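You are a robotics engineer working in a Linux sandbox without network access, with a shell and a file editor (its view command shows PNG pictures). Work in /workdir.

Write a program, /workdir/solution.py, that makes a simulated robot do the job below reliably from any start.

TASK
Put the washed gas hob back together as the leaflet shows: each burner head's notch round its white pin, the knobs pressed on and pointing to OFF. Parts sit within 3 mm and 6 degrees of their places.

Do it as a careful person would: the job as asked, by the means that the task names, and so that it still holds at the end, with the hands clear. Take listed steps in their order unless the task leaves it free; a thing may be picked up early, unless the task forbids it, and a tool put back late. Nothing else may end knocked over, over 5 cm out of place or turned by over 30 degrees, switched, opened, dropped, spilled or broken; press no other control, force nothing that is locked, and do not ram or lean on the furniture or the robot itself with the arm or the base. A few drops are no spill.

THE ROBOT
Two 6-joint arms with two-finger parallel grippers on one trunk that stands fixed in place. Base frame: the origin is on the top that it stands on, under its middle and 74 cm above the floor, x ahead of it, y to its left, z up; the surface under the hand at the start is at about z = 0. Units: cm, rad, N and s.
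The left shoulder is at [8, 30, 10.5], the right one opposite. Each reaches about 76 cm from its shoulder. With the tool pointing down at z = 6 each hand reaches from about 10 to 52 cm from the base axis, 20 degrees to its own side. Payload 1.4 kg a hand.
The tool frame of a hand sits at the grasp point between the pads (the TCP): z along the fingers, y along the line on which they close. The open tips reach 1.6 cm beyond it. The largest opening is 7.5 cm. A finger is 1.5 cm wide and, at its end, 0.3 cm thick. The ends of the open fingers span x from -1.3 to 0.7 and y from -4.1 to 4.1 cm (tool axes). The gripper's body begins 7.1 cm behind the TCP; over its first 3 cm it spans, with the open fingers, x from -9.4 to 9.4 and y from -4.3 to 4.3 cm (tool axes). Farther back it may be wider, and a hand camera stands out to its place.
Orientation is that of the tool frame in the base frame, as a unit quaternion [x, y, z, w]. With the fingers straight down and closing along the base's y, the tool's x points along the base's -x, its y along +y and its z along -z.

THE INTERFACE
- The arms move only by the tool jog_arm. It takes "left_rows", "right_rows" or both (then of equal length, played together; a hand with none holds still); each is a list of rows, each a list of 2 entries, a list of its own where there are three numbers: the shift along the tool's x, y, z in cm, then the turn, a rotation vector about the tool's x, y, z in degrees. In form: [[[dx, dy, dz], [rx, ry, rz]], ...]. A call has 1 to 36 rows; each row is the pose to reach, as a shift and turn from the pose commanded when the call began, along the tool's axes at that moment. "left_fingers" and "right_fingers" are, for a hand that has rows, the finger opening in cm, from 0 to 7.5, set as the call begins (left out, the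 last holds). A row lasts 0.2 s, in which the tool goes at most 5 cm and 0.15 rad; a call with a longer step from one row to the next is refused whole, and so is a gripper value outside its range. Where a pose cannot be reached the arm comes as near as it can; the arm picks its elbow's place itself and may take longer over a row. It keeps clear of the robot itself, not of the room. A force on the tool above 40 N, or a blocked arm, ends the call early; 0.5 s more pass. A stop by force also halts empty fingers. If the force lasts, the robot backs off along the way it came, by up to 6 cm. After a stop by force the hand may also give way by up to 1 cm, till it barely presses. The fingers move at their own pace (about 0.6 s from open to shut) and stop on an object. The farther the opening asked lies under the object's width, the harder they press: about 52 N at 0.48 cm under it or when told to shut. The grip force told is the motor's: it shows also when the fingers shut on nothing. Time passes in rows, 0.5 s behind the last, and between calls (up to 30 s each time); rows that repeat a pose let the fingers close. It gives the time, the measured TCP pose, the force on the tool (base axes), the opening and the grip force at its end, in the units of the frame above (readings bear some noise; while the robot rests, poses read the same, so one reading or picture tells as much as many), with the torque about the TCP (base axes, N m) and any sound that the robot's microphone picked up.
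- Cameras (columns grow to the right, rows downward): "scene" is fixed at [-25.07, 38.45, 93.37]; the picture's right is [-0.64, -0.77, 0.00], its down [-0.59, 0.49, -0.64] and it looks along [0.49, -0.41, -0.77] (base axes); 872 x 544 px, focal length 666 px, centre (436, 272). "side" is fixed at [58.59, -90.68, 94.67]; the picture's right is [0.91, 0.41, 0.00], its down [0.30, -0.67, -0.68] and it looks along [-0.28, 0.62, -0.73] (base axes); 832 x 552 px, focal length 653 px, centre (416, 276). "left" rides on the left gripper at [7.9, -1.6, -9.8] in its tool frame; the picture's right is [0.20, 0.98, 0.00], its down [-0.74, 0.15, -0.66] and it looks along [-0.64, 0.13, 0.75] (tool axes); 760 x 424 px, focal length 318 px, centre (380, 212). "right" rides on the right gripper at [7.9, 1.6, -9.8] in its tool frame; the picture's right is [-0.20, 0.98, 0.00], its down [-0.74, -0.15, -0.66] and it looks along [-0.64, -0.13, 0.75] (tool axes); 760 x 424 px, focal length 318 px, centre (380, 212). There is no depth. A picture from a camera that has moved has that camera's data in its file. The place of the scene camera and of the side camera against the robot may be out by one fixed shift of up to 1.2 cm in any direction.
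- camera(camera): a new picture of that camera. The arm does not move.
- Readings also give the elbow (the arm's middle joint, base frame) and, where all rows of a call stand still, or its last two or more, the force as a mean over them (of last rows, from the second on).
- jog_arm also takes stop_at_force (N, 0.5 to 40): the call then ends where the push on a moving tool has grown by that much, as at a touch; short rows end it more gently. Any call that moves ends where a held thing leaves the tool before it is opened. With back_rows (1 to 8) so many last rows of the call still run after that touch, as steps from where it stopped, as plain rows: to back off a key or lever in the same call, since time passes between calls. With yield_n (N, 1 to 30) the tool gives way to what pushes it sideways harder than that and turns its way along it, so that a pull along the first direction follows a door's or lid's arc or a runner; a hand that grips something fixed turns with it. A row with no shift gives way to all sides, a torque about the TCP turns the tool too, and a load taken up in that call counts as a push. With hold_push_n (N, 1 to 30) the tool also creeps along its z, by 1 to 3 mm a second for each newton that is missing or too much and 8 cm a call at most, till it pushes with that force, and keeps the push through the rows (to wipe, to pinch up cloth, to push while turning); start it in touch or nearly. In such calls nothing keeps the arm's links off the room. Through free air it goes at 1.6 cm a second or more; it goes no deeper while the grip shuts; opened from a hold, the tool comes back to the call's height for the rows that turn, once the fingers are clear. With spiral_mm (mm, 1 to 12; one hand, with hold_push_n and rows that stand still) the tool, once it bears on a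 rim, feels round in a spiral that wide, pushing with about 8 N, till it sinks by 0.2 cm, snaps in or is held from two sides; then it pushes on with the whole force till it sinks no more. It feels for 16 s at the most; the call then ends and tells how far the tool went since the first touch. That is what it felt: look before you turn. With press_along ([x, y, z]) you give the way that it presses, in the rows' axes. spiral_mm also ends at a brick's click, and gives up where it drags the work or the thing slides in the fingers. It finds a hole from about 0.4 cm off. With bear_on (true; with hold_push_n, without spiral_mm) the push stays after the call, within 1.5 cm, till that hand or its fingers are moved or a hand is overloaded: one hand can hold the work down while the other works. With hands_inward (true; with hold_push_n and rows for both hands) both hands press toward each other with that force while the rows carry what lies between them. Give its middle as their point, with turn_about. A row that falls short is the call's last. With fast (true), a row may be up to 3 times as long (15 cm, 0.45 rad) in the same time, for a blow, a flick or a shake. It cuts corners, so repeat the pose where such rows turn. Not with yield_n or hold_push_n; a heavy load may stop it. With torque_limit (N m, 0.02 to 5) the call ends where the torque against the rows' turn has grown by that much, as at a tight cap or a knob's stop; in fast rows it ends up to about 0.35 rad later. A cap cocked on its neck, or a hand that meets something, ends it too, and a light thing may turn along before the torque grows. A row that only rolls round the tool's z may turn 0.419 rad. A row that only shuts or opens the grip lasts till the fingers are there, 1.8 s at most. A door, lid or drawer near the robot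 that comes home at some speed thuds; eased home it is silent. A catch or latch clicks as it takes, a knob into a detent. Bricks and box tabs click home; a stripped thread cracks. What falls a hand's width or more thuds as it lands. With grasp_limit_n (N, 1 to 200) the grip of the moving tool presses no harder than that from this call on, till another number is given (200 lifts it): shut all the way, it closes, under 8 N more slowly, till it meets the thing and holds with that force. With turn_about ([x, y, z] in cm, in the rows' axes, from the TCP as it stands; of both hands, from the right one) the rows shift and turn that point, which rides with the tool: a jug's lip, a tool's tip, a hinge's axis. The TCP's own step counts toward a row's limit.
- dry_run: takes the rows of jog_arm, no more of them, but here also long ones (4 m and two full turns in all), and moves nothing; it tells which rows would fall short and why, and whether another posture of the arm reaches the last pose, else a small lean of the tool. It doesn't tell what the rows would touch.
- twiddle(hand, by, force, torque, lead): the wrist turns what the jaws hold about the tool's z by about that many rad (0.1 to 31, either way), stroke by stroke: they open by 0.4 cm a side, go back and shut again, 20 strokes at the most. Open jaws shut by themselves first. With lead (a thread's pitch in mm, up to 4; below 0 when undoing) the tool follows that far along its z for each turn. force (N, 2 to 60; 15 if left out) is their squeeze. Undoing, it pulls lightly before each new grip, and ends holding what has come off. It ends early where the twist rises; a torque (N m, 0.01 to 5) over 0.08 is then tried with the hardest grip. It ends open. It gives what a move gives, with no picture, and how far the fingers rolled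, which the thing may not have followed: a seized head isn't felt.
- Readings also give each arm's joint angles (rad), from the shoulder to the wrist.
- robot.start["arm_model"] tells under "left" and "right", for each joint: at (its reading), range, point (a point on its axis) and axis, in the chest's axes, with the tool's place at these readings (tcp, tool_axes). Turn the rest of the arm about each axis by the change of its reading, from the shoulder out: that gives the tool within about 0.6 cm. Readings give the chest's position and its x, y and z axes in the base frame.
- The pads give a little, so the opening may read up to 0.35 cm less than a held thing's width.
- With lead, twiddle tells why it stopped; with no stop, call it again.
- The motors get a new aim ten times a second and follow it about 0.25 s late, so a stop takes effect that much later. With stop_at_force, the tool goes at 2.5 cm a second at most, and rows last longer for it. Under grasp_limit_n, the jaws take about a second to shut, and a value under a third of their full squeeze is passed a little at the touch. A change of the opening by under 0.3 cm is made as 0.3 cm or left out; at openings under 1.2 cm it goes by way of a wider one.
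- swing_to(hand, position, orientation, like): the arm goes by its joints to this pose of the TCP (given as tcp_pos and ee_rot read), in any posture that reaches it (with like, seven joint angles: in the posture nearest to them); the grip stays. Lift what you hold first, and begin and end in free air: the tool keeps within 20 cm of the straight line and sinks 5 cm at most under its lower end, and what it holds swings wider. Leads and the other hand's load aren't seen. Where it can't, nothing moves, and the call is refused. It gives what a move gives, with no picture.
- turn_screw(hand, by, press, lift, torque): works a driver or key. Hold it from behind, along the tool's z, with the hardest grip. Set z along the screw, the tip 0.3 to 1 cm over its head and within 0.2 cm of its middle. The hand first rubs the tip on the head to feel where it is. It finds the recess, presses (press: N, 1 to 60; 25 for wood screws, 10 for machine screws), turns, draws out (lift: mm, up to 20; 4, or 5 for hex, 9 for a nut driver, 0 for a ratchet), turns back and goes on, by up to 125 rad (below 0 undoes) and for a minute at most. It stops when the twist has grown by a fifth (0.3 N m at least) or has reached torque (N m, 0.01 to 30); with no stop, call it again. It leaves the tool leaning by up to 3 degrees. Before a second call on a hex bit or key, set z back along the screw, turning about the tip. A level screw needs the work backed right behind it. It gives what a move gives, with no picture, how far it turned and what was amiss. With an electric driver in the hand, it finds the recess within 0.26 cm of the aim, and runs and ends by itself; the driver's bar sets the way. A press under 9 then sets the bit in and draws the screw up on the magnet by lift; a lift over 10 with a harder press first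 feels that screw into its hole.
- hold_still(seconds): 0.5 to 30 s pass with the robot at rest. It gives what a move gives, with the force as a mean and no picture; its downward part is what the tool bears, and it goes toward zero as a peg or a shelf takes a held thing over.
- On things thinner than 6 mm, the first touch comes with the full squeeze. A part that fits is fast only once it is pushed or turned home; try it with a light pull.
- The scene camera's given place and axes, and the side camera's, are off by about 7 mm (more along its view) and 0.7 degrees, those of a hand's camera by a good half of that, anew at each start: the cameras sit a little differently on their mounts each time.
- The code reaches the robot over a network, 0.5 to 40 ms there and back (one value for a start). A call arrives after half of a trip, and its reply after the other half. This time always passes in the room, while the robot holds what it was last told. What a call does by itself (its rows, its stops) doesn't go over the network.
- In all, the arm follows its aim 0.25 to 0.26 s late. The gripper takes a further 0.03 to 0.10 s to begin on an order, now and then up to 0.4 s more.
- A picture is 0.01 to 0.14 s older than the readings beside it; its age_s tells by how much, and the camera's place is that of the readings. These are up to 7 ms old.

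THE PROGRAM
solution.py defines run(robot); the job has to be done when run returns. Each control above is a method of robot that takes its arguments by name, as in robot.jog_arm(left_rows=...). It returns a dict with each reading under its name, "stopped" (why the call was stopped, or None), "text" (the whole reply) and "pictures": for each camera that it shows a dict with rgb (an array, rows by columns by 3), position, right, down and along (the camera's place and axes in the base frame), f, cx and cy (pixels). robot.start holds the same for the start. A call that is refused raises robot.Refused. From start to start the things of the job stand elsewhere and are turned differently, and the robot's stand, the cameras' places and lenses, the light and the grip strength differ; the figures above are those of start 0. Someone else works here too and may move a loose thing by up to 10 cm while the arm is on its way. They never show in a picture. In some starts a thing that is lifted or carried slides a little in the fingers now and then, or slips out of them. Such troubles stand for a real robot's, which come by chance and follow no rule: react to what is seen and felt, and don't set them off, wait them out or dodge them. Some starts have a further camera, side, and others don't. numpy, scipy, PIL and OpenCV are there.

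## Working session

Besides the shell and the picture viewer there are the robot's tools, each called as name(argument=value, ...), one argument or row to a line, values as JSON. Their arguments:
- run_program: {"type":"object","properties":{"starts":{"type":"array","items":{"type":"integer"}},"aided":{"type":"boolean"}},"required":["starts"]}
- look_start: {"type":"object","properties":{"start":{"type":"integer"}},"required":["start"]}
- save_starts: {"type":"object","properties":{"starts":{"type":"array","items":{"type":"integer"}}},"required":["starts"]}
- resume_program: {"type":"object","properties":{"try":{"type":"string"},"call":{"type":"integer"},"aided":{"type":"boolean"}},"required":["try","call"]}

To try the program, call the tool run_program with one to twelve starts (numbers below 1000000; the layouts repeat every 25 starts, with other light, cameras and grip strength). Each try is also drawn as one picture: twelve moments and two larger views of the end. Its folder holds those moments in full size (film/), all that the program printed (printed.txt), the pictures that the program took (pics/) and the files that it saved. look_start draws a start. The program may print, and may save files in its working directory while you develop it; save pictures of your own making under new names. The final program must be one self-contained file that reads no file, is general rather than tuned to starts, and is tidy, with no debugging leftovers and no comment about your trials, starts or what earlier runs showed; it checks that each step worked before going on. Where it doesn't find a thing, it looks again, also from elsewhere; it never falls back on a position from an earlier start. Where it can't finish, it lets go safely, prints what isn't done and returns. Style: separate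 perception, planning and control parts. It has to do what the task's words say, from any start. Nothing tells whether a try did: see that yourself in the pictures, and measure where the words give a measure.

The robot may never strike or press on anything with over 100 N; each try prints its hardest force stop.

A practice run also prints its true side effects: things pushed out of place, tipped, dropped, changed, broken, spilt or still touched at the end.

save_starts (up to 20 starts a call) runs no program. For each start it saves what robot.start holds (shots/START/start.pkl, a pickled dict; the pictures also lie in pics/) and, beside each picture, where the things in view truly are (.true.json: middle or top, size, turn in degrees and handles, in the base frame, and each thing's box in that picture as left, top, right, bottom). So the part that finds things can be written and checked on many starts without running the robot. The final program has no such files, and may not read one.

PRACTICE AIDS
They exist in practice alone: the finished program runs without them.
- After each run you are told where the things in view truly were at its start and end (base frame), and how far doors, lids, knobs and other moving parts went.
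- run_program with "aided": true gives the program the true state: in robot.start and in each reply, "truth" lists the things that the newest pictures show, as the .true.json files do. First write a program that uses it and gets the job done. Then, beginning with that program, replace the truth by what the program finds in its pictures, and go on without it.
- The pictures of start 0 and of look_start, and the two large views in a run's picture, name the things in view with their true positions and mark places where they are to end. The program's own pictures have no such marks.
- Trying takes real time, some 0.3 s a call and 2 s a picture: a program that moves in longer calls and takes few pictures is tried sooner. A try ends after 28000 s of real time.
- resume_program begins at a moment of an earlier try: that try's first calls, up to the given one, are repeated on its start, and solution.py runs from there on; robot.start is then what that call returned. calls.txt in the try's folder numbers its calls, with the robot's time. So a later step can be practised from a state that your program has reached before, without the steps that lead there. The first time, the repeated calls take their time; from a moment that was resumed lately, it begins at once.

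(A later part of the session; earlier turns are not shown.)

```bash
cd /workdir/dev; cat p8_control.py
```

```text
# ======================================================================================
# Control: one arm with soft joints
# ======================================================================================


class Mishap(Exception):
    """Something went otherwise than planned; the step can be tried again."""


class Hand:
    """Drives one arm by its joints.

    The joints are springs: to bear a load or to press, they are sent beyond the posture that they are to keep.
    Friction makes them stop some millimetres short. In fine moves the command therefore swings by DITHER, which
    keeps the joints loose and hardly moves the fingers. What they then still miss by is learned as their bias.
    """

    DITHER = np.array([13, -30, 24, -17, -12, 18]) / 1000
    STEP, TURN, FADE = 4.5, 0.145, 14

    def __init__(self, robot, side):
        self.robot, self.side, self.nominal = robot, side, Arm(robot.start, side)
        self.heard = ""
        self.note(robot.start)
        self.told_mount = inv(self.nominal.tool(self.q)) @ View(robot.start["pictures"][side]).told
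        self.mount, self.bias = self.told_mount, np.zeros(6)
        self.posture, self.aim = None, None
        self.load, self.held, self.hold = None, None, None

    def note(self, reply):
        """Takes the readings. The tool's place is given more finely than the joints, so it refines them."""
        self.q = self.nominal.joints(reply[self.side + "_joint angles"])
        self.refine(pose(reply[self.side + "_tcp_pos"], self.nominal.tool(self.q)[:3, :3]))
        self.opening = reply[self.side + "_gripper_width"]
        self.heard += str(reply.get("heard", ""))
        return reply

    def refine(self, tool):
        q = self.nominal.solve(tool)[0]
        if np.abs(q - self.q).max() < 0.03:
            self.q = q

    def picture(self):
        picture = self.robot.camera(camera=self.side)["pictures"][self.side]
        self.refine(View(picture).told @ inv(self.told_mount))
        return picture

    def aims(self, postures, push=0.0):
        """The commands that keep the joints at these postures while the load is borne, or pushed down on its seat."""
        aims = postures + self.bias
        if self.load:
            aims = aims + self.nominal.effort(postures, self.held[:3, 3], self.load.weight - push)
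        return np.clip(aims, self.nominal.low + 0.004, self.nominal.high - 0.004)

    def commanded(self):
        """The posture that the arm was last sent to. After a stop, it is sent to the one that it has."""
        if self.aim is None:
            self.posture, self.aim = self.q, self.aims(self.q)
            T = self.nominal.tool(self.aim)
            with contextlib.suppress(self.robot.Refused):
                self.note(self.robot.swing_to(hand=self.side, position=T[:3, 3].tolist(),
                                              orientation=Rotation.from_matrix(T[:3, :3]).as_quat().tolist(),
                                              like=self.nominal.reading(self.aim).tolist()))
        return self.posture

    def _strides(self, postures):
        """How many rows each step between the postures takes at full speed."""
        T = self.nominal.tool(postures)
        turned = Rotation.from_matrix(np.swapaxes(T[:-1, :3, :3], 1, 2) @ T[1:, :3, :3]).magnitude()
        return np.maximum(norm(np.diff(T[:, :3, 3], axis=0)) / self.STEP, turned / self.TURN) + 1e-9

    def _rows(self, aims):
        """The aims as rows. Their turns go on past a half turn rather than jump."""
        rows, turned = [], np.zeros(3)
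        for T in inv(self.nominal.tool(self.aim)) @ self.nominal.tool(aims):
            short = turn_vector(T)
            turned = min(short, short - 2 * np.pi * unit(short), key=lambda way: norm(way - turned))
            rows.append([T[:3, 3].tolist(), np.degrees(turned).tolist()])
        return {self.side + "_rows": rows}

    def play(self, postures, fingers=None, push=0.0):
        """Plays one row for each posture, or more where a step is too long for one."""
        self.commanded()
        aims = np.r_[[self.aim], self.aims(postures, push)]
        strides = self._strides(aims)
        aims = np.concatenate([np.linspace(a, b, int(n) + 2)[1:] for a, b, n in zip(aims, aims[1:], strides)])
        orders = {} if fingers is None else {self.side + "_fingers": float(fingers)}
        for chunk in np.array_split(aims, -(-len(aims) // (36 if strides.sum() < 20 else 21))):
            try:
                reply = self.note(self.robot.jog_arm(**self._rows(chunk), **orders))
                stopped = reply["stopped"] or "out of reach" in reply["text"] and "it fell short"
            except self.robot.Refused as refusal:
                stopped = refusal
            if stopped:
                self.aim = None
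                raise Mishap(f"the {self.side} arm was stopped ({stopped})")
            self.aim, orders = chunk[-1], {}
        self.posture = postures[-1]

    def follow(self, postures, speed=0.92, fingers=None):
        """Moves through the postures in straight joint moves, easing in and out."""
        legs = zip([self.commanded(), *postures], postures)
        fine = np.concatenate([np.linspace(a, b, int(np.abs(b - a).max() / 0.02) + 2) for a, b in legs])
        way = np.r_[0, np.cumsum(self._strides(fine))] / speed
        count = int(np.ceil(way[-1])) + (2 if way[-1] > 0.7 else 0)
        steps = np.minimum(1, np.minimum(np.arange(count) + 1, count - np.arange(count)) / 3 + 0.17)
        marks = np.cumsum(steps) / steps.sum() * way[-1]
        self.play(np.stack([np.interp(marks, way, column) for column in fine.T], 1), fingers)

    def allows(self, postures):
        """Asks the robot whether it would let the arm take these postures, one after the other."""
        try:
            return "fall short" not in self.robot.dry_run(**self._rows(self.aims(postures)))["text"]
        except self.robot.Refused:
            return True

    def can_follow(self, postures):
        legs = zip([self.commanded(), *postures], postures)
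        return self.allows(np.concatenate([np.linspace(a, b, 1 + 24 // len(postures))[1:] for a, b in legs]))

    def line(self, arm, goals, step):
        """Postures that take the tool from goal to goal in straight lines."""
        tools = []
        for T, goal in zip([arm.tool(self.commanded()), *goals], goals):
            way = twist(inv(T) @ goal)
            count = int(max(norm(way[:3]) / step, norm(way[3:]) / 0.04)) + 1
            tools += [T @ from_twist(way * (k + 1) / count) for k in range(count)]
        postures, stretch = arm.solve(np.array(tools))
        if stretch.min() < 0.05 or arm.room(postures).min() < -0.01:
            raise Mishap(f"the {self.side} arm can't reach there")
        return postures

    def shake(self, postures, push=0.0):
        """Plays the postures with as much dither as there is room for. It fades out at the last of them."""
        self.commanded()
        index = np.minimum(np.arange(len(postures) + self.FADE), len(postures) - 1)
        swing = np.r_[0.6, np.ones(len(postures) - 1), np.linspace(1, 0, self.FADE)] * (-1) ** np.arange(len(index))
        samples = postures[np.linspace(0, len(postures) - 1, 6).astype(int), None]
        for dither in np.outer((1, 0.6, 0.3), self.DITHER):
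            if self.allows((samples + [dither, -dither]).reshape(-1, 6)):
                break
        self.play(postures[index] + swing[:, None] * dither, push=np.broadcast_to(push, len(postures))[index])

    def glide(self, arm, *goals):
        """Moves the tool slowly and exactly through goals in free air."""
        postures = self.line(arm, goals, 0.35)
        self.shake(postures)
        self.bias = np.clip(self.bias + 0.6 * (postures[-1] - self.q), -0.025, 0.025)

    def bear_down(self, arm, goals, touch):
        """Takes the load through goals. Under the height `touch` it pushes lightly, and at the end it lets its weight rest."""
        postures = self.line(arm, goals, 0.14)
        heights = (arm.tool(postures) @ self.held)[:, 2, 3]
        push = 1.3 * np.clip((touch + 0.3 - heights) / 0.4, 0, 1)
        rest = np.linspace(1.3, self.load.weight + 1, 3 + int(self.load.weight))
        self.shake(np.r_[postures, [postures[-1]] * len(rest)], np.r_[push, rest])

    def press(self, force):
        """Pushes the load straight down with this force, or pulls it up, and eases off again. Returns what was heard."""
        push, self.heard = force * np.r_[np.linspace(0.1, 1, 10), [1] * 4, np.linspace(0.9, 0, 8)], ""
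        self.play(np.array([self.commanded()] * len(push)), push=push)
        return self.heard

    def is_holding(self):
        return self.opening > 0.4 * self.hold.width

    def grip(self, opening):
        self.play(np.array([self.commanded()] * 2), opening)
```

```bash
cd /workdir/dev; cat p9_job.py
```

```text
# ======================================================================================
# The job
# ======================================================================================


class Job:
    """Finds the hob, then fetches and seats the parts in the leaflet's order."""

    ATTEMPTS = 28
    SURE = 0.66

    def __init__(self, robot):
        self.robot, self.scene = robot, Scene()
        for side in ("left", "right"):
            self.scene.add_hand(Hand(robot, side))
        self.hands = list(self.scene.hands.values())
        self.fixed = [name for name in robot.start["pictures"] if name not in self.scene.hands]
        self.open_seats = [seat for step in STEPS for seat in step]
        self.busy, self.acquainted, self.failed, self.taken_from = None, [], [], None
        self.ground, self.covered, self.lost, self.lost_at = None, None, None, None

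    # ---- Looking and moving

    def look(self, name):
        hand = self.scene.hands.get(name)
        return self.scene.view(name, hand.picture() if hand else self.robot.camera(camera=name)["pictures"][name])

    def reach(self, hand, posture, fingers=None):
        """Takes an arm to a posture, round all that is in the way. False if there is no such way."""
        planner = planner_for(self.scene, hand, max(hand.opening, fingers or 0))
        path = planner.path(hand.commanded(), posture)
        if path is None or not hand.can_follow(path):
            return False
        hand.bias /= 2
        hand.follow(path, 0.65 if hand.load else 0.92, fingers)
        return True

    def move(self, hand, posture, fingers=None):
        if not self.reach(hand, posture, fingers):
            raise Mishap(f"the {hand.side} arm finds no free way")

    def rise(self, hand, height):
        """Lifts the tool straight up, by less if the arm doesn't reach so high."""
        arm = self.scene.arm(hand)
        for share in (1, 0.7, 0.4):
            goal = shifted(arm.tool(hand.q), share * height * UP)
            q, stretch = arm.solve(goal)
            if stretch > 0.1 and arm.room(q) > 0:
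                return hand.follow(hand.line(arm, [goal], 1.5), 0.35)

    def park(self, hand):
        if norm(hand.q - parked(hand)) > 0.1:
            self.move(hand, parked(hand))

    def engage(self, hand):
        """Makes a hand the one in use. The first time, it learns its arm's errors from looks at the hob."""
        for other in self.hands:
            if other is not hand:
                self.park(other)
        self.busy = hand
        if hand not in self.acquainted:
            self.acquainted.append(hand)
            postures, cameras = outlooks(self.scene, hand)
            corners = [(x, y, 0) for x in np.linspace(-11, 11, 4) for y in np.linspace(-17, 17, 5)]
            worth = prospect(cameras, apply(self.scene.hob.pose, corners)).mean(1)
            for roll in (-0.8, 0.8, 0):
                if self.reach(hand, postures[np.argmax(worth - 0.3 * np.abs(postures[:, 5] - roll))], 7.5):
                    self.scene.sight_hob(self.look(hand.side))

    # ---- Finding things

    def prepare(self):
        """Draws the arms in, finds how the hands' cameras sit, and finds the hob and the parts."""
        for hand in self.hands:
            hand.follow([np.r_[hand.q[0], parked(hand)[1:]]])
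            views = []
            for opening in (3.0, 7.5):
                hand.grip(opening)
                views.append(self.look(hand.side))
            mount = fit_mount(views)
            hand.mount = hand.mount if mount is None else mount
        for azimuth in (0, 40, -40):
            for hand in self.hands if azimuth else ():
                hand.follow([np.r_[rad(azimuth), parked(hand)[1:]]])
            for name in self.fixed + list(self.scene.hands):
                if not self.scene.hob:
                    self.scene.find_hob(self.look(name))
            if self.scene.hob:
                break
        else:
            raise Mishap("the hob is nowhere to be seen")
        grid = np.array(list(itertools.product(np.arange(TABLE_FRONT + 1, 33, 3.0), np.arange(-63, 64, 3.0), [1 - HOB_TOP])))
        on_hob = np.all(np.abs(grid[:, :2]) < HOB_HALF, axis=1)
        self.ground = apply(self.scene.hob.pose, grid + np.outer(on_hob, HOB_TOP * UP))
        self.ground = self.ground[on_hob | self.scene.on_table(self.ground)]
        self.covered = 1.0 * (self.ground[:, 2] > HOB_TOP)
        self.overview()
        self.survey(self.missing, 8)

    def missing(self):
        """The kinds of which fewer parts have been found than are still needed."""
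        return [kind for kind in KINDS
                if len(self.scene.parts(kind, self.SURE)) < sum(seat.kind is kind for seat in self.open_seats)]

    def comb(self, view):
        """Searches a view for the parts that are missing, and notes how much of the table it shows."""
        scene = self.scene
        scene.sight_hob(view)
        scene.search(view, self.missing())
        if self.lost in self.missing():
            scene.search_astray(view, self.lost, self.lost_at)
        scene.keep(view)
        points = apply(inv(scene.camera(view)), self.ground)
        shown = view.in_sight(points, scene.hiding(view)) * np.minimum(1, view.f / norm(points) / 10.5)
        self.covered = np.maximum(self.covered, shown)

    def overview(self):
        for hand in self.hands:
            self.park(hand)
        for name in self.fixed:
            self.comb(self.look(name))

    def survey(self, needed, looks):
        """Looks over the table with the hands' cameras for as long as `needed`, first where least has been seen."""
        if not needed():
            return
        near, spread = (self.scene.hob.pose[:3, 3], 50) if self.lost is None else (self.lost_at, 16)
        weights = 0.03 + np.exp(-np.square(norm(self.ground - near) / spread))
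        options = {hand: outlooks(self.scene, hand) for hand in self.hands}
        worth = {hand: prospect(cameras, self.ground) for hand, (_, cameras) in options.items()}
        for _ in range(looks):
            gains = {hand: np.maximum(worth[hand] - self.covered, 0) @ weights * (1.5 if hand is self.busy else 1)
                     for hand in self.hands}
            hand = max(gains, key=lambda each: gains[each].max())
            postures, best = options[hand][0], gains[hand].argmax()
            worth[hand][norm(postures - postures[best]) < 0.5] = 0
            self.engage(hand)
            if self.reach(hand, postures[best], 7.5):
                self.comb(self.look(hand.side))
            if not needed():
                return

    def lose(self, kind, at, fallen=True):
        """A part has fallen or isn't where it was: the table and the hob round there have to be looked over again."""
        self.lost, self.lost_at = kind, at * (1, 1, 0)
        self.scene.fallen |= {kind} if fallen else set()
        self.covered[norm(self.ground - self.lost_at) < 25] = 0

    def watch(self, hand, part):
        """Takes a close look at a part."""
        view = self.look(hand.side)
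        sighting = self.scene.sight_part(view, part)
        if sighting is None:
            if part.examined or self.lost is not part.kind:
                self.lose(part.kind, part.pose[:3, 3], fallen=False)
            self.scene.dismiss(part)
            self.comb(view)
            raise Mishap(f"the {part.kind.name} isn't where it was")
        return sighting

    def locate(self, kind):
        """A part of this kind whose place and turn are known from close by."""
        scene = self.scene
        if self.lost is kind:
            self.survey(lambda: kind in self.missing(), 5)
        if not scene.parts(kind, self.SURE):
            self.covered[:] = 0
            self.overview()
            self.survey(lambda: not scene.parts(kind, self.SURE), 10)
        if not scene.parts(kind):
            raise Mishap(f"no {kind.name} is to be seen")
        part = scene.parts(kind)[0]
        for hand, posture in () if part.examined else close_looks(scene, part, self.busy)[:30:5]:
            self.engage(hand)
            if self.reach(hand, posture, 7.5):
                self.watch(hand, part)
            if part.examined:
                break
        if not part.examined:
            scene.dismiss(part)
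            raise Mishap(f"what looked like a {kind.name} is out of reach")
        for other in [other for other in scene.loose if other.doubtful]:
            scene.remove(other)
        return part

    # ---- Handling parts

    def pick(self, grasp, part):
        """Takes up a part, looking before each move."""
        scene, hand, hold = self.scene, grasp.hand, grasp.hold
        self.engage(hand)
        self.failed.append((hand, grasp.origin @ hold.tool))
        self.move(hand, scene.arm(hand).solve(grasp.origin @ pose(PICK_RISE * hold.away) @ hold.tool)[0], hold.opening)
        period = 0 if part.toppled else part.kind.period
        for level in (1.8 if hold.opening - hold.width < 1.5 else 0, 0, 0, 0):
            seen = self.watch(hand, part).pose
            at = like(period, seen, grasp.origin)
            moved = twist(inv(grasp.origin) @ at)
            if norm(moved[:3]) > 2 or norm(moved[3:]) > rad(15):
                self.failed.pop()
                raise Mishap(f"the {part.kind.name} has moved")
            arm, goal, away = scene.arm(hand), at @ hold.tool, at[:3, :3] @ hold.away
            off = (arm.tool(hand.q) - goal)[:3, 3]
            if norm(off) < 0.2:
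                break
            hand.glide(arm, *(shifted(goal, height * away) for height in (max(off @ away, level), level)))
        hand.grip(0)
        if not max(0.12, hold.width - 0.6) < hand.opening < hold.width + 0.45:
            hand.grip(hold.opening)
            raise Mishap(f"the fingers didn't shut on the {part.kind.name}")
        scene.remove(part)
        self.taken_from = flat(*at[:2, 3], 0, yaw_of(at))
        hand.load, hand.hold = part.kind, hold
        hand.held = inv(arm.tool(hand.q)) @ like(part.kind.period, seen, at) @ hold.swing
        hand.play(hand.commanded()[None])
        self.rise(hand, PICK_RISE)
        self.check_load(hand, self.look(hand.side))

    def check_load(self, hand, view):
        """Sees how the part sits in the fingers now."""
        held = self.scene.sight_load(view) if hand.is_holding() else None
        if held is None:
            raise Mishap(f"the {hand.load.name} isn't seen in the fingers")
        hand.held = held

    def gauge(self, hand, place):
        """Looks at the hob and the held part. Gives the tool's pose that has the part at `place`, and how far off it is."""
        view = self.look(hand.side)
        sighting = self.scene.sight_hob(view)
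        self.check_load(hand, view)
        if sighting is None:
            raise Mishap("the hob doesn't show well")
        return sighting.pose @ place @ inv(hand.held), twist(inv(sighting.seen @ place) @ inv(hand.mount) @ hand.held)

    def bring(self, hand, frames, rise):
        """Carries the held part to above that one of these poses which suits the hand best, and returns it."""
        tools = frames @ inv(hand.held)
        raised = poses(tools[:, :3, 3] + rise * UP, tools[:, :3, :3])
        planner = Planner(self.scene.arm(hand), obstacles(self.scene, hand), hand.opening + 1)
        costs = planner.rate(tools, -0.2) + planner.rate(raised, -0.2)
        for i in np.argsort(costs)[:9]:
            if np.isfinite(costs[i]) and self.reach(hand, planner.arm.solve(raised[i])[0]):
                return frames[i]
        raise Mishap(f"the {hand.load.name} can't be put there as it is held")

    def line_up(self, hand, place, level, within):
        """Brings the held part to `level` over its place on the hob. Returns the tool's pose that will seat it."""
        for count in range(5):
            goal, off = self.gauge(hand, place)
            if norm(off[:2]) < within + 0.03 * count and off[2] < level + 0.4 and norm(off[3:]) < rad(2):
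                break
            hand.glide(self.scene.arm(hand), shifted(goal, max(off[2], level) * UP), shifted(goal, level * UP))
        return goal

    def insert(self, hand, seat):
        """Works the held part into its seat and sees that it went in. If not, it tries from another side."""
        scene, tried = self.scene, np.zeros(8)
        place = inv(scene.hob.pose) @ self.bring(hand, scene.hob.pose @ seat.pose @ symmetries(seat.kind), seat.high)
        for attempt in range(4):
            straight = not seat.cant and attempt < 2
            goal = self.line_up(hand, place, seat.low, 0.1 if straight else 0.17)
            ways = goal @ hand.held @ np.array([seat.way_in(a) for a in rad(range(0, 360, 45))]) @ inv(hand.held)
            costs = Planner(scene.arm(hand), obstacles(scene, hand), hand.opening).rate(ways[:, 1], -0.5) + tried
            tried += np.roll([2, 1, 0, 0, 0, 0, 0, 1], costs.argmin())
            way = ways[costs.argmin()]
            if straight or np.isinf(costs.min()):
                way = [shifted(goal, seat.low * UP), way[-1]]
            hand.bear_down(scene.arm(hand), way, (goal @ hand.held)[2, 3] + seat.rim)
            off = self.gauge(hand, place)[1]
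            if off[2] < seat.entered and seat.kind is SUPPORT:
                off = self.centre(hand, place, off)
            if off[2] < seat.entered and seat.fits(from_twist(off * (1, 1, 0, 0, 0, 1))):
                return place
            self.rise(hand, seat.low - off[2])
        raise Mishap(f"{seat.name} doesn't go in")

    def centre(self, hand, place, off):
        """Shifts a part that has play in its seat to the middle of it, allowing for how it slides as it is set down."""
        allowance = -0.4 * off[:3] * (1, 1, 0)
        for count in range(4):
            if norm(off[:2]) < 0.1 + 0.02 * count:
                break
            goal = self.line_up(hand, place @ pose(allowance), 0.45, 0.08)
            hand.bear_down(self.scene.arm(hand), [shifted(goal, -0.1 * UP)], (goal @ hand.held)[2, 3])
            off = self.gauge(hand, place)[1]
            allowance = np.clip(allowance - 0.6 * off[:3] * (1, 1, 0), -0.2, 0.2)
        return off

    def press_home(self, hand, seat, place):
        """Presses a knob on, harder each time, till it snaps home and stays there under a light pull."""
        for force in (19, 25, 31):
            if "snap" in hand.press(force) or force > 30:
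                if "pop" not in hand.press(-4) and self.gauge(hand, place)[1][2] < 0.2:
                    return
        raise Mishap(f"{seat.name} doesn't go home")

    def release(self, hand):
        """Lets go of a part that rests on something, and rises clear of it."""
        kind, hand.load, hand.bias = hand.load, None, np.zeros(6)
        hand.shake(hand.q[None])
        hand.grip(hand.hold.opening)
        self.rise(hand, PICK_RISE)
        return kind

    def put_down(self, hand, frames):
        """Sets the held part on the table, at one of these poses."""
        spot = self.bring(hand, frames, PICK_RISE)
        self.check_load(hand, self.look(hand.side))
        hand.bear_down(self.scene.arm(hand), [shifted(spot, -0.2 * UP) @ inv(hand.held)], spot[2, 3])
        self.scene.add(self.release(hand), spot)

    def set_upright(self, part):
        """Takes up a toppled part, turns it as far upright as the hand can, and lets it go just over the table."""
        grasp = min((plan_righting(self.scene, part, hand, self.failed) for hand in self.hands), key=lambda each: each.cost)
        if np.isinf(grasp.cost):
            part.examined = False
            raise Mishap(f"there is no way to set the {part.kind.name} upright")
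        hand, tool = grasp.hand, grasp.goal @ grasp.hold.tool
        self.pick(grasp, part)
        self.bring(hand, (tool @ hand.held)[None], PICK_RISE)
        hand.glide(self.scene.arm(hand), tool)
        hand.grip(grasp.hold.opening)
        self.lose(self.release(hand), grasp.goal[:3, 3])
        self.comb(self.look(hand.side))

    def inspect(self, hand, seat, place):
        """Where on the hob the part lies that is to be at `place`; None if this look doesn't tell."""
        scene, view = self.scene, self.look(hand.side)
        hob = scene.sight_hob(view, [(seat.kind.shape, inv(scene.camera(view)) @ scene.hob.pose @ place)])
        if hob is None:
            return None
        snug, free = (measure(view, seat.kind, hob.seen @ place, across, angle, scene.hiding(view))
                      for across, angle in ((0.08, rad(1.2)), (0.4, rad(6))))
        sighting = snug if snug.score > free.score - 0.06 else free
        return inv(hob.seen) @ sighting.seen if sighting.score > 0.4 else None

    def confirm(self, hand, seat, place):
        """Sees whether the part that was let go sits right. If it doesn't, it counts as loose again."""
        scene = self.scene
        found = self.inspect(hand, seat, place)
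        if found is None or not seat.fits(inv(place) @ found):
            part = scene.add(seat.kind, scene.hob.pose @ (place if found is None else found), astray=True)
            posture = next((posture for each, posture in close_looks(scene, part, hand) if each is hand), None)
            if posture is not None and self.reach(hand, posture, 7.5):
                scene.remove(part)
                found = self.inspect(hand, seat, place)
                part = scene.add(seat.kind, scene.hob.pose @ (place if found is None else found), astray=True)
            if found is None or not seat.fits(inv(place) @ found):
                raise Mishap(f"{seat.name} doesn't sit right")
            scene.remove(part)
        scene.placed.append((seat.kind.shape, place @ seat.settled(inv(place) @ found)))
        self.open_seats.remove(seat)
        self.failed.clear()
        self.lost = self.lost if self.lost in self.missing() else None

    def serve(self, seats):
        """Brings one part a stage nearer to one of these seats."""
        part = self.locate(seats[0].kind)
        if part.toppled:
            return self.set_upright(part)
        grasp, seat = plan_direct(self.scene, part, seats, self.busy, self.failed)
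        for relay, cost in plan_relays(self.scene, part, seat, self.failed) if grasp.cost > 7 else ():
            if cost + 3 < grasp.cost:
                self.pick(relay, part)
                return self.put_down(relay.hand, relay.goal @ symmetries(part.kind))
        if np.isinf(grasp.cost):
            part.examined = False
            raise Mishap(f"there is no way to bring the {part.kind.name} to its place")
        self.pick(grasp, part)
        self.failed.append((grasp.hand, grasp.goal @ grasp.hold.tool))
        place = self.insert(grasp.hand, seat)
        if seat.kind is KNOB:
            self.press_home(grasp.hand, seat, place)
        self.release(grasp.hand)
        self.confirm(grasp.hand, seat, place)

    # ---- When things go wrong

    def recover(self, hand):
        """Lifts the hand clear. What it still holds is laid on the table, and what it has dropped is looked for."""
        scene, tool = self.scene, self.scene.arm(hand).tool(hand.q)
        dropped = hand.load and not hand.is_holding()
        if dropped:
            self.lose(hand.load, (tool @ hand.held)[:3, 3])
            hand.load = None
        if planner_for(scene, hand).clearances(hand.q[None])[0] < 3:
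            self.rise(hand, 6 if hand.load else PICK_RISE)
        if dropped:
            hand.grip(7.5)
            self.comb(self.look(hand.side))
        if hand.load:
            spots = itertools.islice(free_spots(scene, hand.load, [hand], tool[:3, 3]), 10)
            frames = [flat(*spot[:2], 0, rad(yaw)) for spot in spots for yaw in range(0, 360, 20)]
            self.put_down(hand, np.array(frames + [self.taken_from]))

    def let_go(self, hand):
        """Lowers the held part straight down onto whatever is under it, and lets it go."""
        planner = planner_for(self.scene, hand)
        tools = np.array([shifted(planner.arm.tool(hand.q), -depth * UP) for depth in np.arange(0, 40, 0.3)])
        goal = tools[np.argmin(planner.clearances(planner.arm.solve(tools)[0])[0] > 0.3)]
        with contextlib.suppress(Mishap):
            hand.follow(hand.line(planner.arm, [goal], 1.5), 0.3)
        at = (planner.arm.tool(hand.q) @ hand.held)[:3, 3]
        self.lose(self.release(hand), at)

    def work(self):
        """Goes through the leaflet's steps. A step that fails is tried again, in another way if there is one."""
        self.prepare()
        for step in STEPS:
            for attempt in itertools.count():
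                seats = [seat for seat in step if seat in self.open_seats]
                if not seats:
                    break
                if attempt == self.ATTEMPTS:
                    raise Mishap(f"{seats[0].name} can't be put in its place")
                try:
                    self.serve(seats)
                except Mishap as mishap:
                    print(f"Trying again: {mishap}.")
                    self.free_hand()

    def free_hand(self):
        """Leaves the hand in use empty and clear of things."""
        for remedy in (self.recover, self.recover, self.let_go, self.let_go) if self.busy else ():
            with contextlib.suppress(Mishap):
                if remedy == self.recover or self.busy.load:
                    remedy(self.busy)
                return

    def finish(self):
        """Draws both arms back, and says what isn't done."""
        self.free_hand()
        for hand in self.hands if self.scene.hob else ():
            with contextlib.suppress(Mishap):
                self.park(hand)
        for seat in self.open_seats:
            print(f"Not done: {seat.name} isn't in its place.")


def run(robot):
    job = Job(robot)
    try:
        job.work()
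    except Mishap as mishap:
        print(f"Giving up: {mishap}.")
    job.finish()
```

```bash
cd /workdir/dev; cat s26.py s27.py s28.py topple.py dbg.py; cat rv.py lib.py ed.py sm tr py
```

```text
from rv import *
import re
# every first close look (accepted or not) in toppling runs, with the truth
rows=[]
for d in sorted(sum((glob.glob(f'/workdir/runs/{b}_*') for b in sys.argv[1].split(',')),[])):
    name=os.path.basename(d); log,sn=pickle.load(open(d+'/log.pkl','rb'))
    for l in open(d+'/trace.txt'):
        m=re.match(r"\[\d+ c\d+ p(\d+).*?\]\s+(?:watch (.*) sc (\S+) n .* dbt (\S+) \((\S+) (\S+)|MISHAP in watch the (.*) isn't)",l)
        if not m: continue
        p=int(m[1]); kind=KN[m[2] or m[7]]; S=sn[p-1]['state']
        if S['lost'][0]!=kind.name: continue
        j,v=restore(name,p); sc=j.scene; cam=sc.camera(v)
        if m[2]: part=min(sc.parts(kind),key=lambda q:norm(q.pose[:2,3]-np.array([m[5],m[6]],float)))
        else: part=min(sc.parts(kind),key=lambda q:norm(q.pose[:3,3]-apply(cam,(0,0,17))))
        tr=[t for t in j.truth if t['name'] in NAMES and NAMES[t['name']][0] is kind]
        t=min(tr,key=lambda t:norm(t['centre'][:2]-part.pose[:2,3]),default=None)
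        real=t is not None and norm(t['centre'][:2]-part.pose[:2,3])<4
        rows.append((name,p,kind.name,sc.loose.index(part),part.examined,real and (t['centre'],t['tilt']),m[3]))
pickle.dump(rows,open('cases.pkl','wb')); print(len(rows))
from rv import *
rows=pickle.load(open('cases.pkl','rb')); import re
for k,(name,p,kn,i,ex,real,sc0) in enumerate(rows):
    if ex and sc0 and real or k%2!=int(sys.argv[1]) or not re.search(sys.argv[2],kn): continue
    j,v=restore(name,p); sc=j.scene; kind=KN[kn]; sc.fallen={kind}; part=sc.loose[i]; b=part.pose; mer=part.merit
    s=sc.sight_part(v,part)
    print(name[4:],p,kn.replace('burner ',''),'ex' if ex else 'm%.2f'%mer,real and '%s %d'%(np.array(real[0]),real[1]),'|',b[:3,3].round(0),round(np.degrees(tilt_of(b))),'->',s and '%s %.0f sc %.2f sup %.2f res %.0f'%(s.pose[:3,3].round(1),np.degrees(tilt_of(s.pose)),s.score,s.support(),s.resolution),flush=True)
from rv import *
rows=[r for r in pickle.load(open('cases.pkl','rb')) if 'cap' in r[2] and r[5] and not r[4]]
ims=[]
for name,p,kn,i,ex,real,sc0 in rows:
    if real[1]==0 and len([1 for _ in ims])%3: pass
    j,v=restore(name,p); sc=j.scene; kind=KN[kn]; part=sc.loose[i]; c=v.pixels(apply(inv(sc.camera(v)),apply(part.pose,kind.waist))[None])[0].astype(int)
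    im=np.pad(v.rgb,((70,70),(70,70),(0,0)))[c[1]:c[1]+140,c[0]:c[0]+140][::-1,::-1]; im=(255*(cv2.resize(im,(280,280),interpolation=cv2.INTER_CUBIC)/255.)**.55).astype(np.uint8)
    cv2.putText(im,f'{name[2:3]}.{name[9:]} p{p} {real[1]}',(4,16),0,.55,(255,0,0),2); ims.append(im)
crops(ims,cols=6)
# dev only: makes parts topple, then lets the job recover
import random
def tru(j,kind):
    nm={'knob':'hob knob'}.get(kind.name,kind.name)
    return [(t['centre'],t['tilt']) for t in (_R.truth or []) if t['name']==nm]
def tip_over(j,kind,rng):
    sc=j.scene; part=j.locate(kind); hand=j.busy
    target=rng.choice([90,110,125,140])
    best=None
    for hand in j.hands:
        here=Ratings(sc,hand,part,part.pose,PICK_RISE)
        leans=np.array([np.degrees(np.arctan2(h.tool[2,0],-h.tool[2,2])) for h in here.holds])
        c=here.costs+np.where(leans>=24,0,20)+[0 if h.width>3 else 30 for h in here.holds]
        i=c.argmin()
        if best is None or c[i]<best.cost: best=Grasp(hand,here.holds[i],here.frames[i],None,c[i]); l1=-leans[i]
    hand=best.hand; j.pick(best,part)
    pl=planner_for(sc,hand)
    for fall in (0.5,1.5,3,4.5,6,7,8):
        T=kind.lying(tool_axes(0,rad(l1+target))@hand.held[:3,:3])
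        fr=np.array([flat(*s[:2],fall,rad(y))@T for s in itertools.islice(free_spots(sc,kind,[hand],part_at(best),None,6),3) for y in range(0,360,15)])
        c=Planner(sc.arm(hand),obstacles(sc,hand),7).rate(fr@inv(hand.held),0.5)
        ok=np.flatnonzero(c<c.min()+1.5) if np.isfinite(c.min()) and c.min()<6 else []
        if len(ok): break
        if fall==8 and target>90: target=90; fall=4.5; T=kind.lying(tool_axes(0,rad(l1+target))@hand.held[:3,:3]); fr=np.array([flat(*s[:2],fall,rad(y))@T for s in itertools.islice(free_spots(sc,kind,[hand],part_at(best),None,6),3) for y in range(0,360,15)]); c=Planner(sc.arm(hand),obstacles(sc,hand),7).rate(fr@inv(hand.held),0.5); ok=np.flatnonzero(np.isfinite(c)&(c<c.min()+1.5))
    spot=j.bring(hand,fr[[rng.choice(list(ok))]],PICK_RISE)
    hand.glide(sc.arm(hand),spot@inv(hand.held)); hand.grip(hand.hold.opening)
    j.lose(j.release(hand),spot[:3,3]); hand.grip(7.5); j.comb(j.look(hand.side))
    say('TOPPLED',kind.name,target,fall,tru(j,kind))
def part_at(g): return g.origin[:3,3]
def _work(j):
    j.prepare(); rng=random.Random(int(j.scene.hob.pose[0,3]*1000))
    kinds=[HEADS['small'],CAPS['large'],KNOB,HEADS['large'],CAPS['small']]; rng.shuffle(kinds)
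    for kind in kinds:
        try: tip_over(j,kind,rng)
        except (Mishap,IndexError) as e: say('NOT TOPPLED',kind.name,e); j.free_hand(); continue
        for k in range(6):
            try:
                p=j.locate(kind); say('LOCATED',kind.name,p.pose[:3,3],'tilt %.0f'%np.degrees(tilt_of(p.pose)),tru(j,kind))
                if not p.toppled:
                    rest=[q for q in j.scene.parts(kind) if q.toppled or not q.examined]
                    if kind is KNOB and rest and k<5:
                        p.merit=0.67; [setattr(q,'merit',max(q.merit,0.7)) for q in rest[:1]]; continue
                    break
                j.set_upright(p)
            except Mishap as e: j.free_hand()
        say('RESULT',kind.name,k,tru(j,kind)); j.lost=None
Job.work=_work
hook(Job,'set_upright',lambda j,p: say('set upright',p.kind.name))
hook(None,'plan_righting',after=lambda g,*a: say('  righting',g.hand.side,'%.1f'%g.cost,g.hold and 'leans %.0f %.0f final %.0f z %.1f'%(*[np.degrees(np.arctan2(-T[2,0],-T[2,2])) for T in (g.origin@g.hold.tool,g.goal@g.hold.tool)],np.degrees(tilt_of(g.goal)),(g.goal[2,3]-g.hold and 0) if 0 else g.goal[2,3])))
CAP=1300
import pickle,time,traceback,resource
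np.set_printoptions(suppress=True,linewidth=220,precision=2)
CAP=1500
class Rec:
    def __init__(s,robot): s.r=robot; s.start=robot.start; s.Refused=robot.Refused; s.log=[]; s.t=0; s.truth=None; s.npic=0
    def __getattr__(s,n):
        f=getattr(s.r,n)
        def g(**k):
            if s.t>CAP: raise RuntimeError('cap')
            try: r=f(**k)
            except s.Refused as e:
                say('REFUSED',n,e); s.log.append((n,k,str(e))); raise
            s.t=r.get('t',s.t); s.truth=r.get('truth',s.truth); s.npic+=n=='camera'
            if n=='jog_arm' and 'out of reach' in r['text']: say('SHORT',r['text'].split('can: ')[1].split('\n')[0])
            if r.get('stopped'): say('STOPPED',n,r['stopped'])
            for l in r['text'].split('\n'):
                if 'sound' in l or 'heard' in l or 'click' in l or 'thud' in l: say('SOUND',l)
            s.log.append((n,k,{a:({c:{x:y for x,y in p.items() if x!='rgb'} for c,p in b.items()} if a=='pictures' else b) for a,b in r.items()})); return r
        return g
_T0=time.time(); _R=None; _F=open('trace.txt','w'); _SNAP=[]
def say(*a):
    print('[%d c%d p%d t%.0f]'%(time.time()-_T0,len(_R.log),_R.npic,_R.t),*a,file=_F,flush=True)
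def fmt(v): return '(%.2f %.2f %.2f | %.1f %.1f %.1f)'%(*v[:3],*np.degrees(v[3:]))
def hook(owner,name,before=None,after=None):
    f=getattr(owner,name) if owner else globals()[name]
    def g(*a,**k):
        if before: before(*a,**k)
        try: r=f(*a,**k)
        except Mishap as e:
            if not hasattr(e,'told'): e.told=1; say('MISHAP in',name,e)
            raise
        if after: after(r,*a,**k)
        return r
    setattr(owner,name,g) if owner else globals().__setitem__(name,g)
def parts(sc): return ' '.join('%s%s(%.0f,%.0f)%.2f'%(p.kind.name[0],p.kind.family[:2]+'*'*p.astray,*p.pose[:2,3],p.merit) for p in sc.loose)
def sg(s): return s and 'sc %.2f n %d sur %.1f dbt %.2f'%(s.score,s.fit.count,s.surprise,s.doubt)
hook(Job,'prepare',after=lambda r,j: say('hob',fmt(twist(j.scene.hob.pose))))
hook(Job,'comb',after=lambda r,j,v: say('comb',v.owner,parts(j.scene)))
hook(Job,'serve',lambda j,s: say('=== serve',s[0].name,'rss',resource.getrusage(0).ru_maxrss//1024,'cpu %.0f'%time.process_time()))
hook(Job,'move')
hook(Job,'reach',after=lambda r,j,h,p,*a: r or say('NO PATH',h.side,p))
hook(Job,'recover',lambda j,h: say('RECOVER',h.side,h.load and h.load.name,'w',h.opening,'at',j.scene.arm(h).tool(h.q)[:3,3]))
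hook(Hand,'press',lambda h,f: say('  press',f,np.round(h.nominal.effort(h.q,h.held[:3,3],-f),2)))
hook(Job,'inspect',after=lambda r,j,h,s,p: say('  inspect',r is not None and fmt(twist(inv(p)@r))))
hook(Job,'locate'); hook(Job,'free_hand'); hook(Job,'let_go',lambda j,h: say('LET GO')); hook(Job,'rise'); hook(Hand,'play')
hook(Job,'engage',after=lambda r,j,h: say('engage',h.side,np.degrees(j.scene.estimate.of(h.side)[:6]),j.scene.estimate.of(h.side)[6:]))
hook(Job,'watch',after=lambda r,j,h,p: say('  watch',p.kind.name,sg(r),fmt(twist(r.pose)),'in tool',fmt(twist(h.mount@r.seen))[:20]))
hook(Job,'pick',lambda j,g,p: say('pick',g.hand.side,'cost %.1f'%g.cost,'lean %.0f'%np.degrees(np.pi-tilt_of(g.hold.tool)),'at',g.hold.tool[:3,3],'open',g.hold.opening),
     lambda r,j,g,p: say('  held vs plan',fmt(twist(g.hold.tool@g.hand.held)),'width',g.hand.opening))
hook(Job,'gauge',after=lambda r,j,h,p: say('  gauge',fmt(r[1]),'lag',(h.nominal.tool(h.q)-h.nominal.tool(h.posture))[:3,3],'w',h.opening))
hook(Hand,'bear_down',lambda h,a,g,t: say('  bear down',len(g)))
hook(Job,'insert',lambda j,h,s: say('insert',s.name))
hook(Job,'put_down',lambda j,h,s: say('put down',len(s),s[:1,:2,3]))
hook(Job,'confirm',after=lambda r,j,h,s,p: say('CONFIRMED',s.name,fmt(twist(inv(p)@j.scene.placed[-1][1]))))
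hook(None,'measure',after=lambda r,v,k,e,*a: say('    measure',sg(r),fmt(twist(inv(e)@r.seen))))
hook(Scene,'sight_hob',after=lambda r,*a: say('    hob',sg(r)))
def state(j):
    sc=j.scene; things=([sc.hob] if sc.hob else [])+sc.loose
    own=[o if isinstance(o,str) else next((i for i,t in enumerate(things) if t is o),-1) for o in sc.estimate.owners]
    return dict(mean=sc.estimate.mean.copy(),cov=sc.estimate.covariance.astype(np.float64),owners=own,
        things=[{**{k:v for k,v in vars(t).items() if k not in('estimate','kind','shape')},'kind':t.kind.name} for t in things],
        hands={s:dict(q=h.q,mount=h.mount,opening=h.opening,load=h.load and h.load.name,held=h.held,posture=h.posture,aim=h.aim,bias=h.bias.copy(),hold=h.hold and dict(vars(h.hold))) for s,h in sc.hands.items()},
        lost=(j.lost and j.lost.name,j.lost_at),open=[s.name for s in j.open_seats],busy=j.busy and j.busy.side)
def snap(r,j,name):
    sc=j.scene
    _SNAP.append(dict(state=state(j),pic=_R.npic,call=len(_R.log),name=name,truth=_R.truth,camera=sc.camera(r),hob=sc.hob and sc.hob.pose,
        placed=[(next(k.name for k in KINDS if k.shape is s),T) for s,T in sc.placed],
        hand=name in sc.hands and dict(q=r.q,mount=r.mount,opening=r.opening,load=sc.hands[name].load and sc.hands[name].load.name,held=sc.hands[name].held,errors=sc.estimate.of(name))))
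hook(Job,'look',after=snap)
_run=run
def run(robot):
    global _R
    _R=Rec(robot)
    try: _run(_R)
    except Exception: say(traceback.format_exc()); print('EXC',traceback.format_exc()[-300:])
    finally: say('end','rss',resource.getrusage(0).ru_maxrss//1024,'cpu %.0f'%time.process_time()); pickle.dump((_R.log,_SNAP),open('log.pkl','wb'))
def print(*a,file=None,**k):
    _F.write(' '.join(map(str,a))+'\n') if file else _F.write('[0 c0 p0 t0] PRINT '+' '.join(map(str,a))+'\n'); _F.flush()
from lib import *
KN={k.name:k for k in KINDS}
class Run:
    def __init__(s,name):
        s.dir=f"/workdir/runs/{name}"; s.log,s.snaps=pickle.load(open(s.dir+'/log.pkl','rb'))
        s.files=[f for f in sorted(glob.glob(s.dir+'/pics/*.png'),key=lambda f:int(os.path.basename(f).split('_')[0])) if not os.path.basename(f).startswith('000')]
        s.files=s.files[len(s.files)-len(s.snaps):]
    def view(s,p):
        sn=s.snaps[p-1]; v=View(loadpic(s.files[p-1])); h=sn['hand']
        if h: v.mount=h['mount']; v.blockers=[(shape,inv(h['mount'])@pose((0,sign*h['opening']/2,0))) for sign,shape in FINGERS.items()]+[(PALM,inv(h['mount']))]
        return v,sn
    def draw(s,p,extra=(),k=2,gamma=.7,hob=True):
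        v,sn=s.view(p); h=sn['hand']; W=inv(sn['camera']); items=list(extra)
        if h and h['load']: items.append((KN[h['load']].shape,inv(h['mount'])@h['held']))
        if hob and p<len(s.snaps) and sn['hob'] is not None:
            items+=[(HOB.shape,W@sn['hob'])]+[(KN[n].shape,W@sn['hob']@T) for n,T in sn['placed']]
        return overlay(v,[Edges(v,sh,T,[i for i in items if i[0] is not sh or i[1] is not T]).measure(2) for sh,T in items],k,gamma=gamma)
if __name__=='__main__':
    r=Run(sys.argv[1]); mode=sys.argv[2]; ps=list(map(int,sys.argv[3:]))
    if mode=='raw': crops([r.view(p)[0].rgb.astype(np.uint8)[::-1,::-1] for p in ps],cols=2)
    else: crops([r.draw(p,hob=mode=='hob')[::-1,::-1] for p in ps],cols=1)
class _Robot:
    class Refused(Exception): pass
def restore(name,p):
    """The job as it was when picture p had just been taken, and that view."""
    r=Run(name); snaps=pickle.load(open(r.dir+'/snaps.pkl','rb')) if os.path.exists(r.dir+'/snaps.pkl') else r.snaps
    sn=snaps[p-1]; S=sn['state']; rob=_Robot(); rob.start=start(int(name.split('start')[1])%25); j=Job(rob); sc=j.scene; things=[]
    for t in S['things']:
        T=Thing(sc.estimate,KN.get(t['kind'],HOB)); vars(T).update({k:v for k,v in t.items() if k!='kind'}); things.append(T)
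    sc.hob,sc.loose=things[0],things[1:]; sc.estimate.mean=S['mean'].copy(); sc.estimate.covariance=S['cov'].copy()
    sc.estimate.owners=[o if isinstance(o,str) else things[o] if o>=0 else None for o in S['owners']]
    for s in sc.hands:
        if len(sc.estimate.index(s))==9:
            E=sc.estimate; E.mean=np.r_[E.mean,0,0]; E.covariance=block_diag(E.covariance,np.eye(2)*float(os.environ.get('TILT',1e-5))**2); E.owners+=[s,s]
    sc.placed=[(KN[n].shape,T) for n,T in sn['placed']]
    for s,h in S['hands'].items():
        H=sc.hands[s]; vars(H).update(h); H.load=KN.get(h['load'])
        if h['hold']: H.hold=Hold.__new__(Hold); vars(H.hold).update(h['hold'])
    j.open_seats=[s for s in j.open_seats if s.name in S['open']]; j.busy=sc.hands.get(S['busy']); j.truth=sn['truth']
    return j,sc.view(sn['name'],loadpic(r.files[p-1]))
def show(v,*sightings,k=1,flip=True):
    im=overlay(v,[e for s in sightings for e in s.fit.edges],k,gamma=.7); return im[::-1,::-1] if flip else im
import json,pickle,glob,sys,os,time
PARTS=sorted(glob.glob('/workdir/dev/p[0-9]*_*.py'))
for _f in PARTS: exec(compile(open(_f).read(),_f,'exec'))
from dv import loadpic,crops,zoom,overlay
from tl2 import things as true_things
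np.set_printoptions(suppress=True,linewidth=200,precision=2)
def start(n): return pickle.load(open(f'/workdir/shots/{n}/start.pkl','rb'))
NAMES={'spill ring':(RING,0),'pan support':(SUPPORT,45),'hob knob':(KNOB,90),'large burner head':(HEADS['large'],-90),'small burner head':(HEADS['small'],-90),'large burner cap':(CAPS['large'],0),'small burner cap':(CAPS['small'],0)}
def true_parts(ts):
    out=[]
    for t in ts:
        if t['name'] in NAMES:
            k,dy=NAMES[t['name']]; c=t['centre']
            if not any(k is k2 and np.hypot(T[0,3]-c[0],T[1,3]-c[1])<1 for k2,T in out): out.append((k,flat(c[0],c[1],0,rad(t['yaw']+dy))))
    return out
def sub(f,a,b,n=1):
    s=open(f).read(); assert s.count(a)>=1,(f,a); open(f,'w').write(s.replace(a,b) if n==0 else s.replace(a,b,n))
def between(f,a,b,new):
    s=open(f).read(); i=s.index(a); j=s.index(b,i+1) if b else len(s); open(f,'w').write(s[:i]+new+s[j:])
#!/usr/bin/env python3
# sm BATCH : one summary line for each run
import sys,glob,re
for d in sorted(glob.glob(f'/workdir/runs/{sys.argv[1]}_*'),key=lambda d:int(d.split('start')[1])):
    try: L=open(d+'/trace.txt').read().split('\n')
    except OSError: print(d,'no trace'); continue
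    t=re.findall(r' t(\d+)\]',L[-2]); s=''
    for l in L:
        if '] pick' in l: s+=' '+l.split('] pick ')[1][0]+re.search(r'lean (-?\d+)',l)[1]
        if 'bear down' in l: s+='.'
        if 'put down' in l: s+='v'
        if 'CONFIRMED' in l: s+='+'
        if 'MISHAP' in l: s+='!'
    print(d.split('_')[-1],'t',*t,'ok',s.count('+'),s)
    for l in L:
        if 'MISHAP' in l or 'Error' in l: print('     ',re.sub(r'^\[\d+ ','[',l)[:130])
#!/bin/bash
# tr RUN [pattern-to-keep] [from] [count]
grep -v "measure\|hob sc\|engage" /workdir/runs/$1/trace.txt | grep -E "${2:-.}" | tail -n +${3:-1} | head -n ${4:-60} | cut -c1-${W:-150}
#!/bin/bash
cd /workdir/dev; PYTHONPATH=/workdir/dev:$PYTHONPATH exec python3 "$@"
```

```bash
cd /workdir/dev; ./py s28.py && echo ok; (./py s27.py 0 cap > /tmp/o0.txt &  ./py s27.py 1 cap > /tmp/o1.txt; wait); cat /tmp/o0.txt /tmp/o1.txt | sort | cut -c1-170
```

```text
ok
start0 68 large cap m0.80 [25.1 24.2  2.9] 90 | [27. 24.  3.] 90 -> [26.9 24.4  2.6] 90 sc 0.85 sup 0.66 res 16
start0 73 large cap m0.89 [34.1 36.2  0.8] 0 | [35. 36.  0.] 0 -> [35.2 36.1 -0. ] 0 sc 0.94 sup 0.93 res 17
start1 60 small cap m0.64 False | [38. -9.  6.] 9 -> [38.1 -8.9  7.8] 1 sc 0.79 sup 0.61 res 17
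start1 68 large cap m0.92 [25.8 21.2  2.9] 90 | [26. 21.  3.] 90 -> [25.4 20.2  2.7] 90 sc 0.77 sup 0.61 res 16
start1 74 large cap m0.95 [25.5  9.3  0.8] 180 | [26.  9.  0.] 0 -> [25.7  9.2 -0.5] 0 sc 0.90 sup 0.87 res 16
start11 19 large cap m0.96 [19.8  8.5  2.9] 90 | [21.  9.  3.] 90 -> [21.2  8.7  3. ] 90 sc 0.96 sup 0.94 res 15
start11 24 large cap m0.90 [16.4 -0.6  0.8] 0 | [17. -0.  0.] 0 -> [16.9 -0.2  0.1] 0 sc 0.92 sup 0.93 res 17
start12 27 small cap m0.87 [20.3 12.   2.3] 90 | [19. 12.  2.] 91 -> [21.1 12.2  2.2] 90 sc 0.85 sup 0.69 res 15
start12 32 small cap m0.79 [13.2 61.1  0.8] 0 | [13. 62.  2.] 173 -> [13.4 61.4  0.1] 0 sc 0.83 sup 0.73 res 15
start14 32 small cap m0.91 [18.6  7.9  0.8] 0 | [19.  8.  0.] 0 -> [18.6  7.9 -0. ] 0 sc 0.96 sup 0.95 res 17
start25 52 large cap m0.80 [28.8 24.4  2.9] 90 | [30. 25.  3.] 90 -> [30.3 24.6  2.8] 90 sc 0.94 sup 0.92 res 16
start25 57 large cap m0.91 [35.3 25.9  0.8] 0 | [36. 26.  0.] 0 -> [36.  25.5  0. ] 0 sc 0.94 sup 0.96 res 17
start3 23 small cap m0.82 [23.9  8.9  2.3] 90 | [24.  9.  2.] 81 -> [23.9  9.3  2.1] 90 sc 0.85 sup 0.66 res 17
start3 28 small cap m0.88 [ 14.1 -57.5   0.8] 0 | [ 14. -57.   0.] 0 -> [ 13.8 -57.4  -0. ] 0 sc 0.96 sup 0.96 res 17
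start5 104 large cap m0.57 False | [ 35. -17.   8.] 178 -> None
start5 105 large cap m0.97 [ 13.8 -11.8   2.9] 90 | [ 15. -11.   3.] 90 -> None
start5 106 large cap m0.73 False | [ 24. -12.   1.] 30 -> None
start5 107 large cap m0.70 False | [ 24. -16.   1.] 31 -> None
start5 108 large cap m0.84 False | [ 41. -16.   5.] 4 -> [ 41.9 -16.6   4.8] 1 sc 0.91 sup 0.87 res 16
start5 28 small cap m0.93 [34.9  9.   2.3] 90 | [34.  9.  2.] 90 -> [36.1  9.   2. ] 90 sc 0.95 sup 0.93 res 15
start5 34 small cap m0.93 [19.9  1.6  0.8] 180 | [20.  2.  0.] 0 -> [20.2  1.7 -0.4] 0 sc 0.96 sup 0.96 res 17
start7 102 large cap m0.73 [ 20.3 -55.5   0.8] 0 | [ 20. -56.   0.] 0 -> [ 19.7 -55.6   0. ] 0 sc 0.94 sup 0.93 res 16
start7 18 large cap m0.83 [14.9  3.5  2.9] 90 | [15.  4.  3.] 90 -> [14.6  4.2  3. ] 91 sc 0.95 sup 0.94 res 16
start7 18 small cap m0.88 [22.2  0.6  0.8] 180 | [22.  1.  0.] 0 -> [21.6  0.7  1.4] 179 sc 0.94 sup 0.90 res 16
start7 23 large cap m0.91 [ 17.7 -57.7   0.8] 0 | [ 17. -58.   0.] 0 -> [ 17.2 -57.8   0.1] 0 sc 0.95 sup 0.96 res 17
start7 26 small cap m0.79 [20.2  8.6  0.8] 0 | [20.  8.  0.] 0 -> [19.9  8.5 -0.1] 0 sc 0.88 sup 0.87 res 17
start7 94 large cap m0.91 [ 14.3 -15.8   0.8] 180 | [ 14. -16.   0.] 0 -> [ 14.  -16.    1.3] 179 sc 0.92 sup 0.79 res 17
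```

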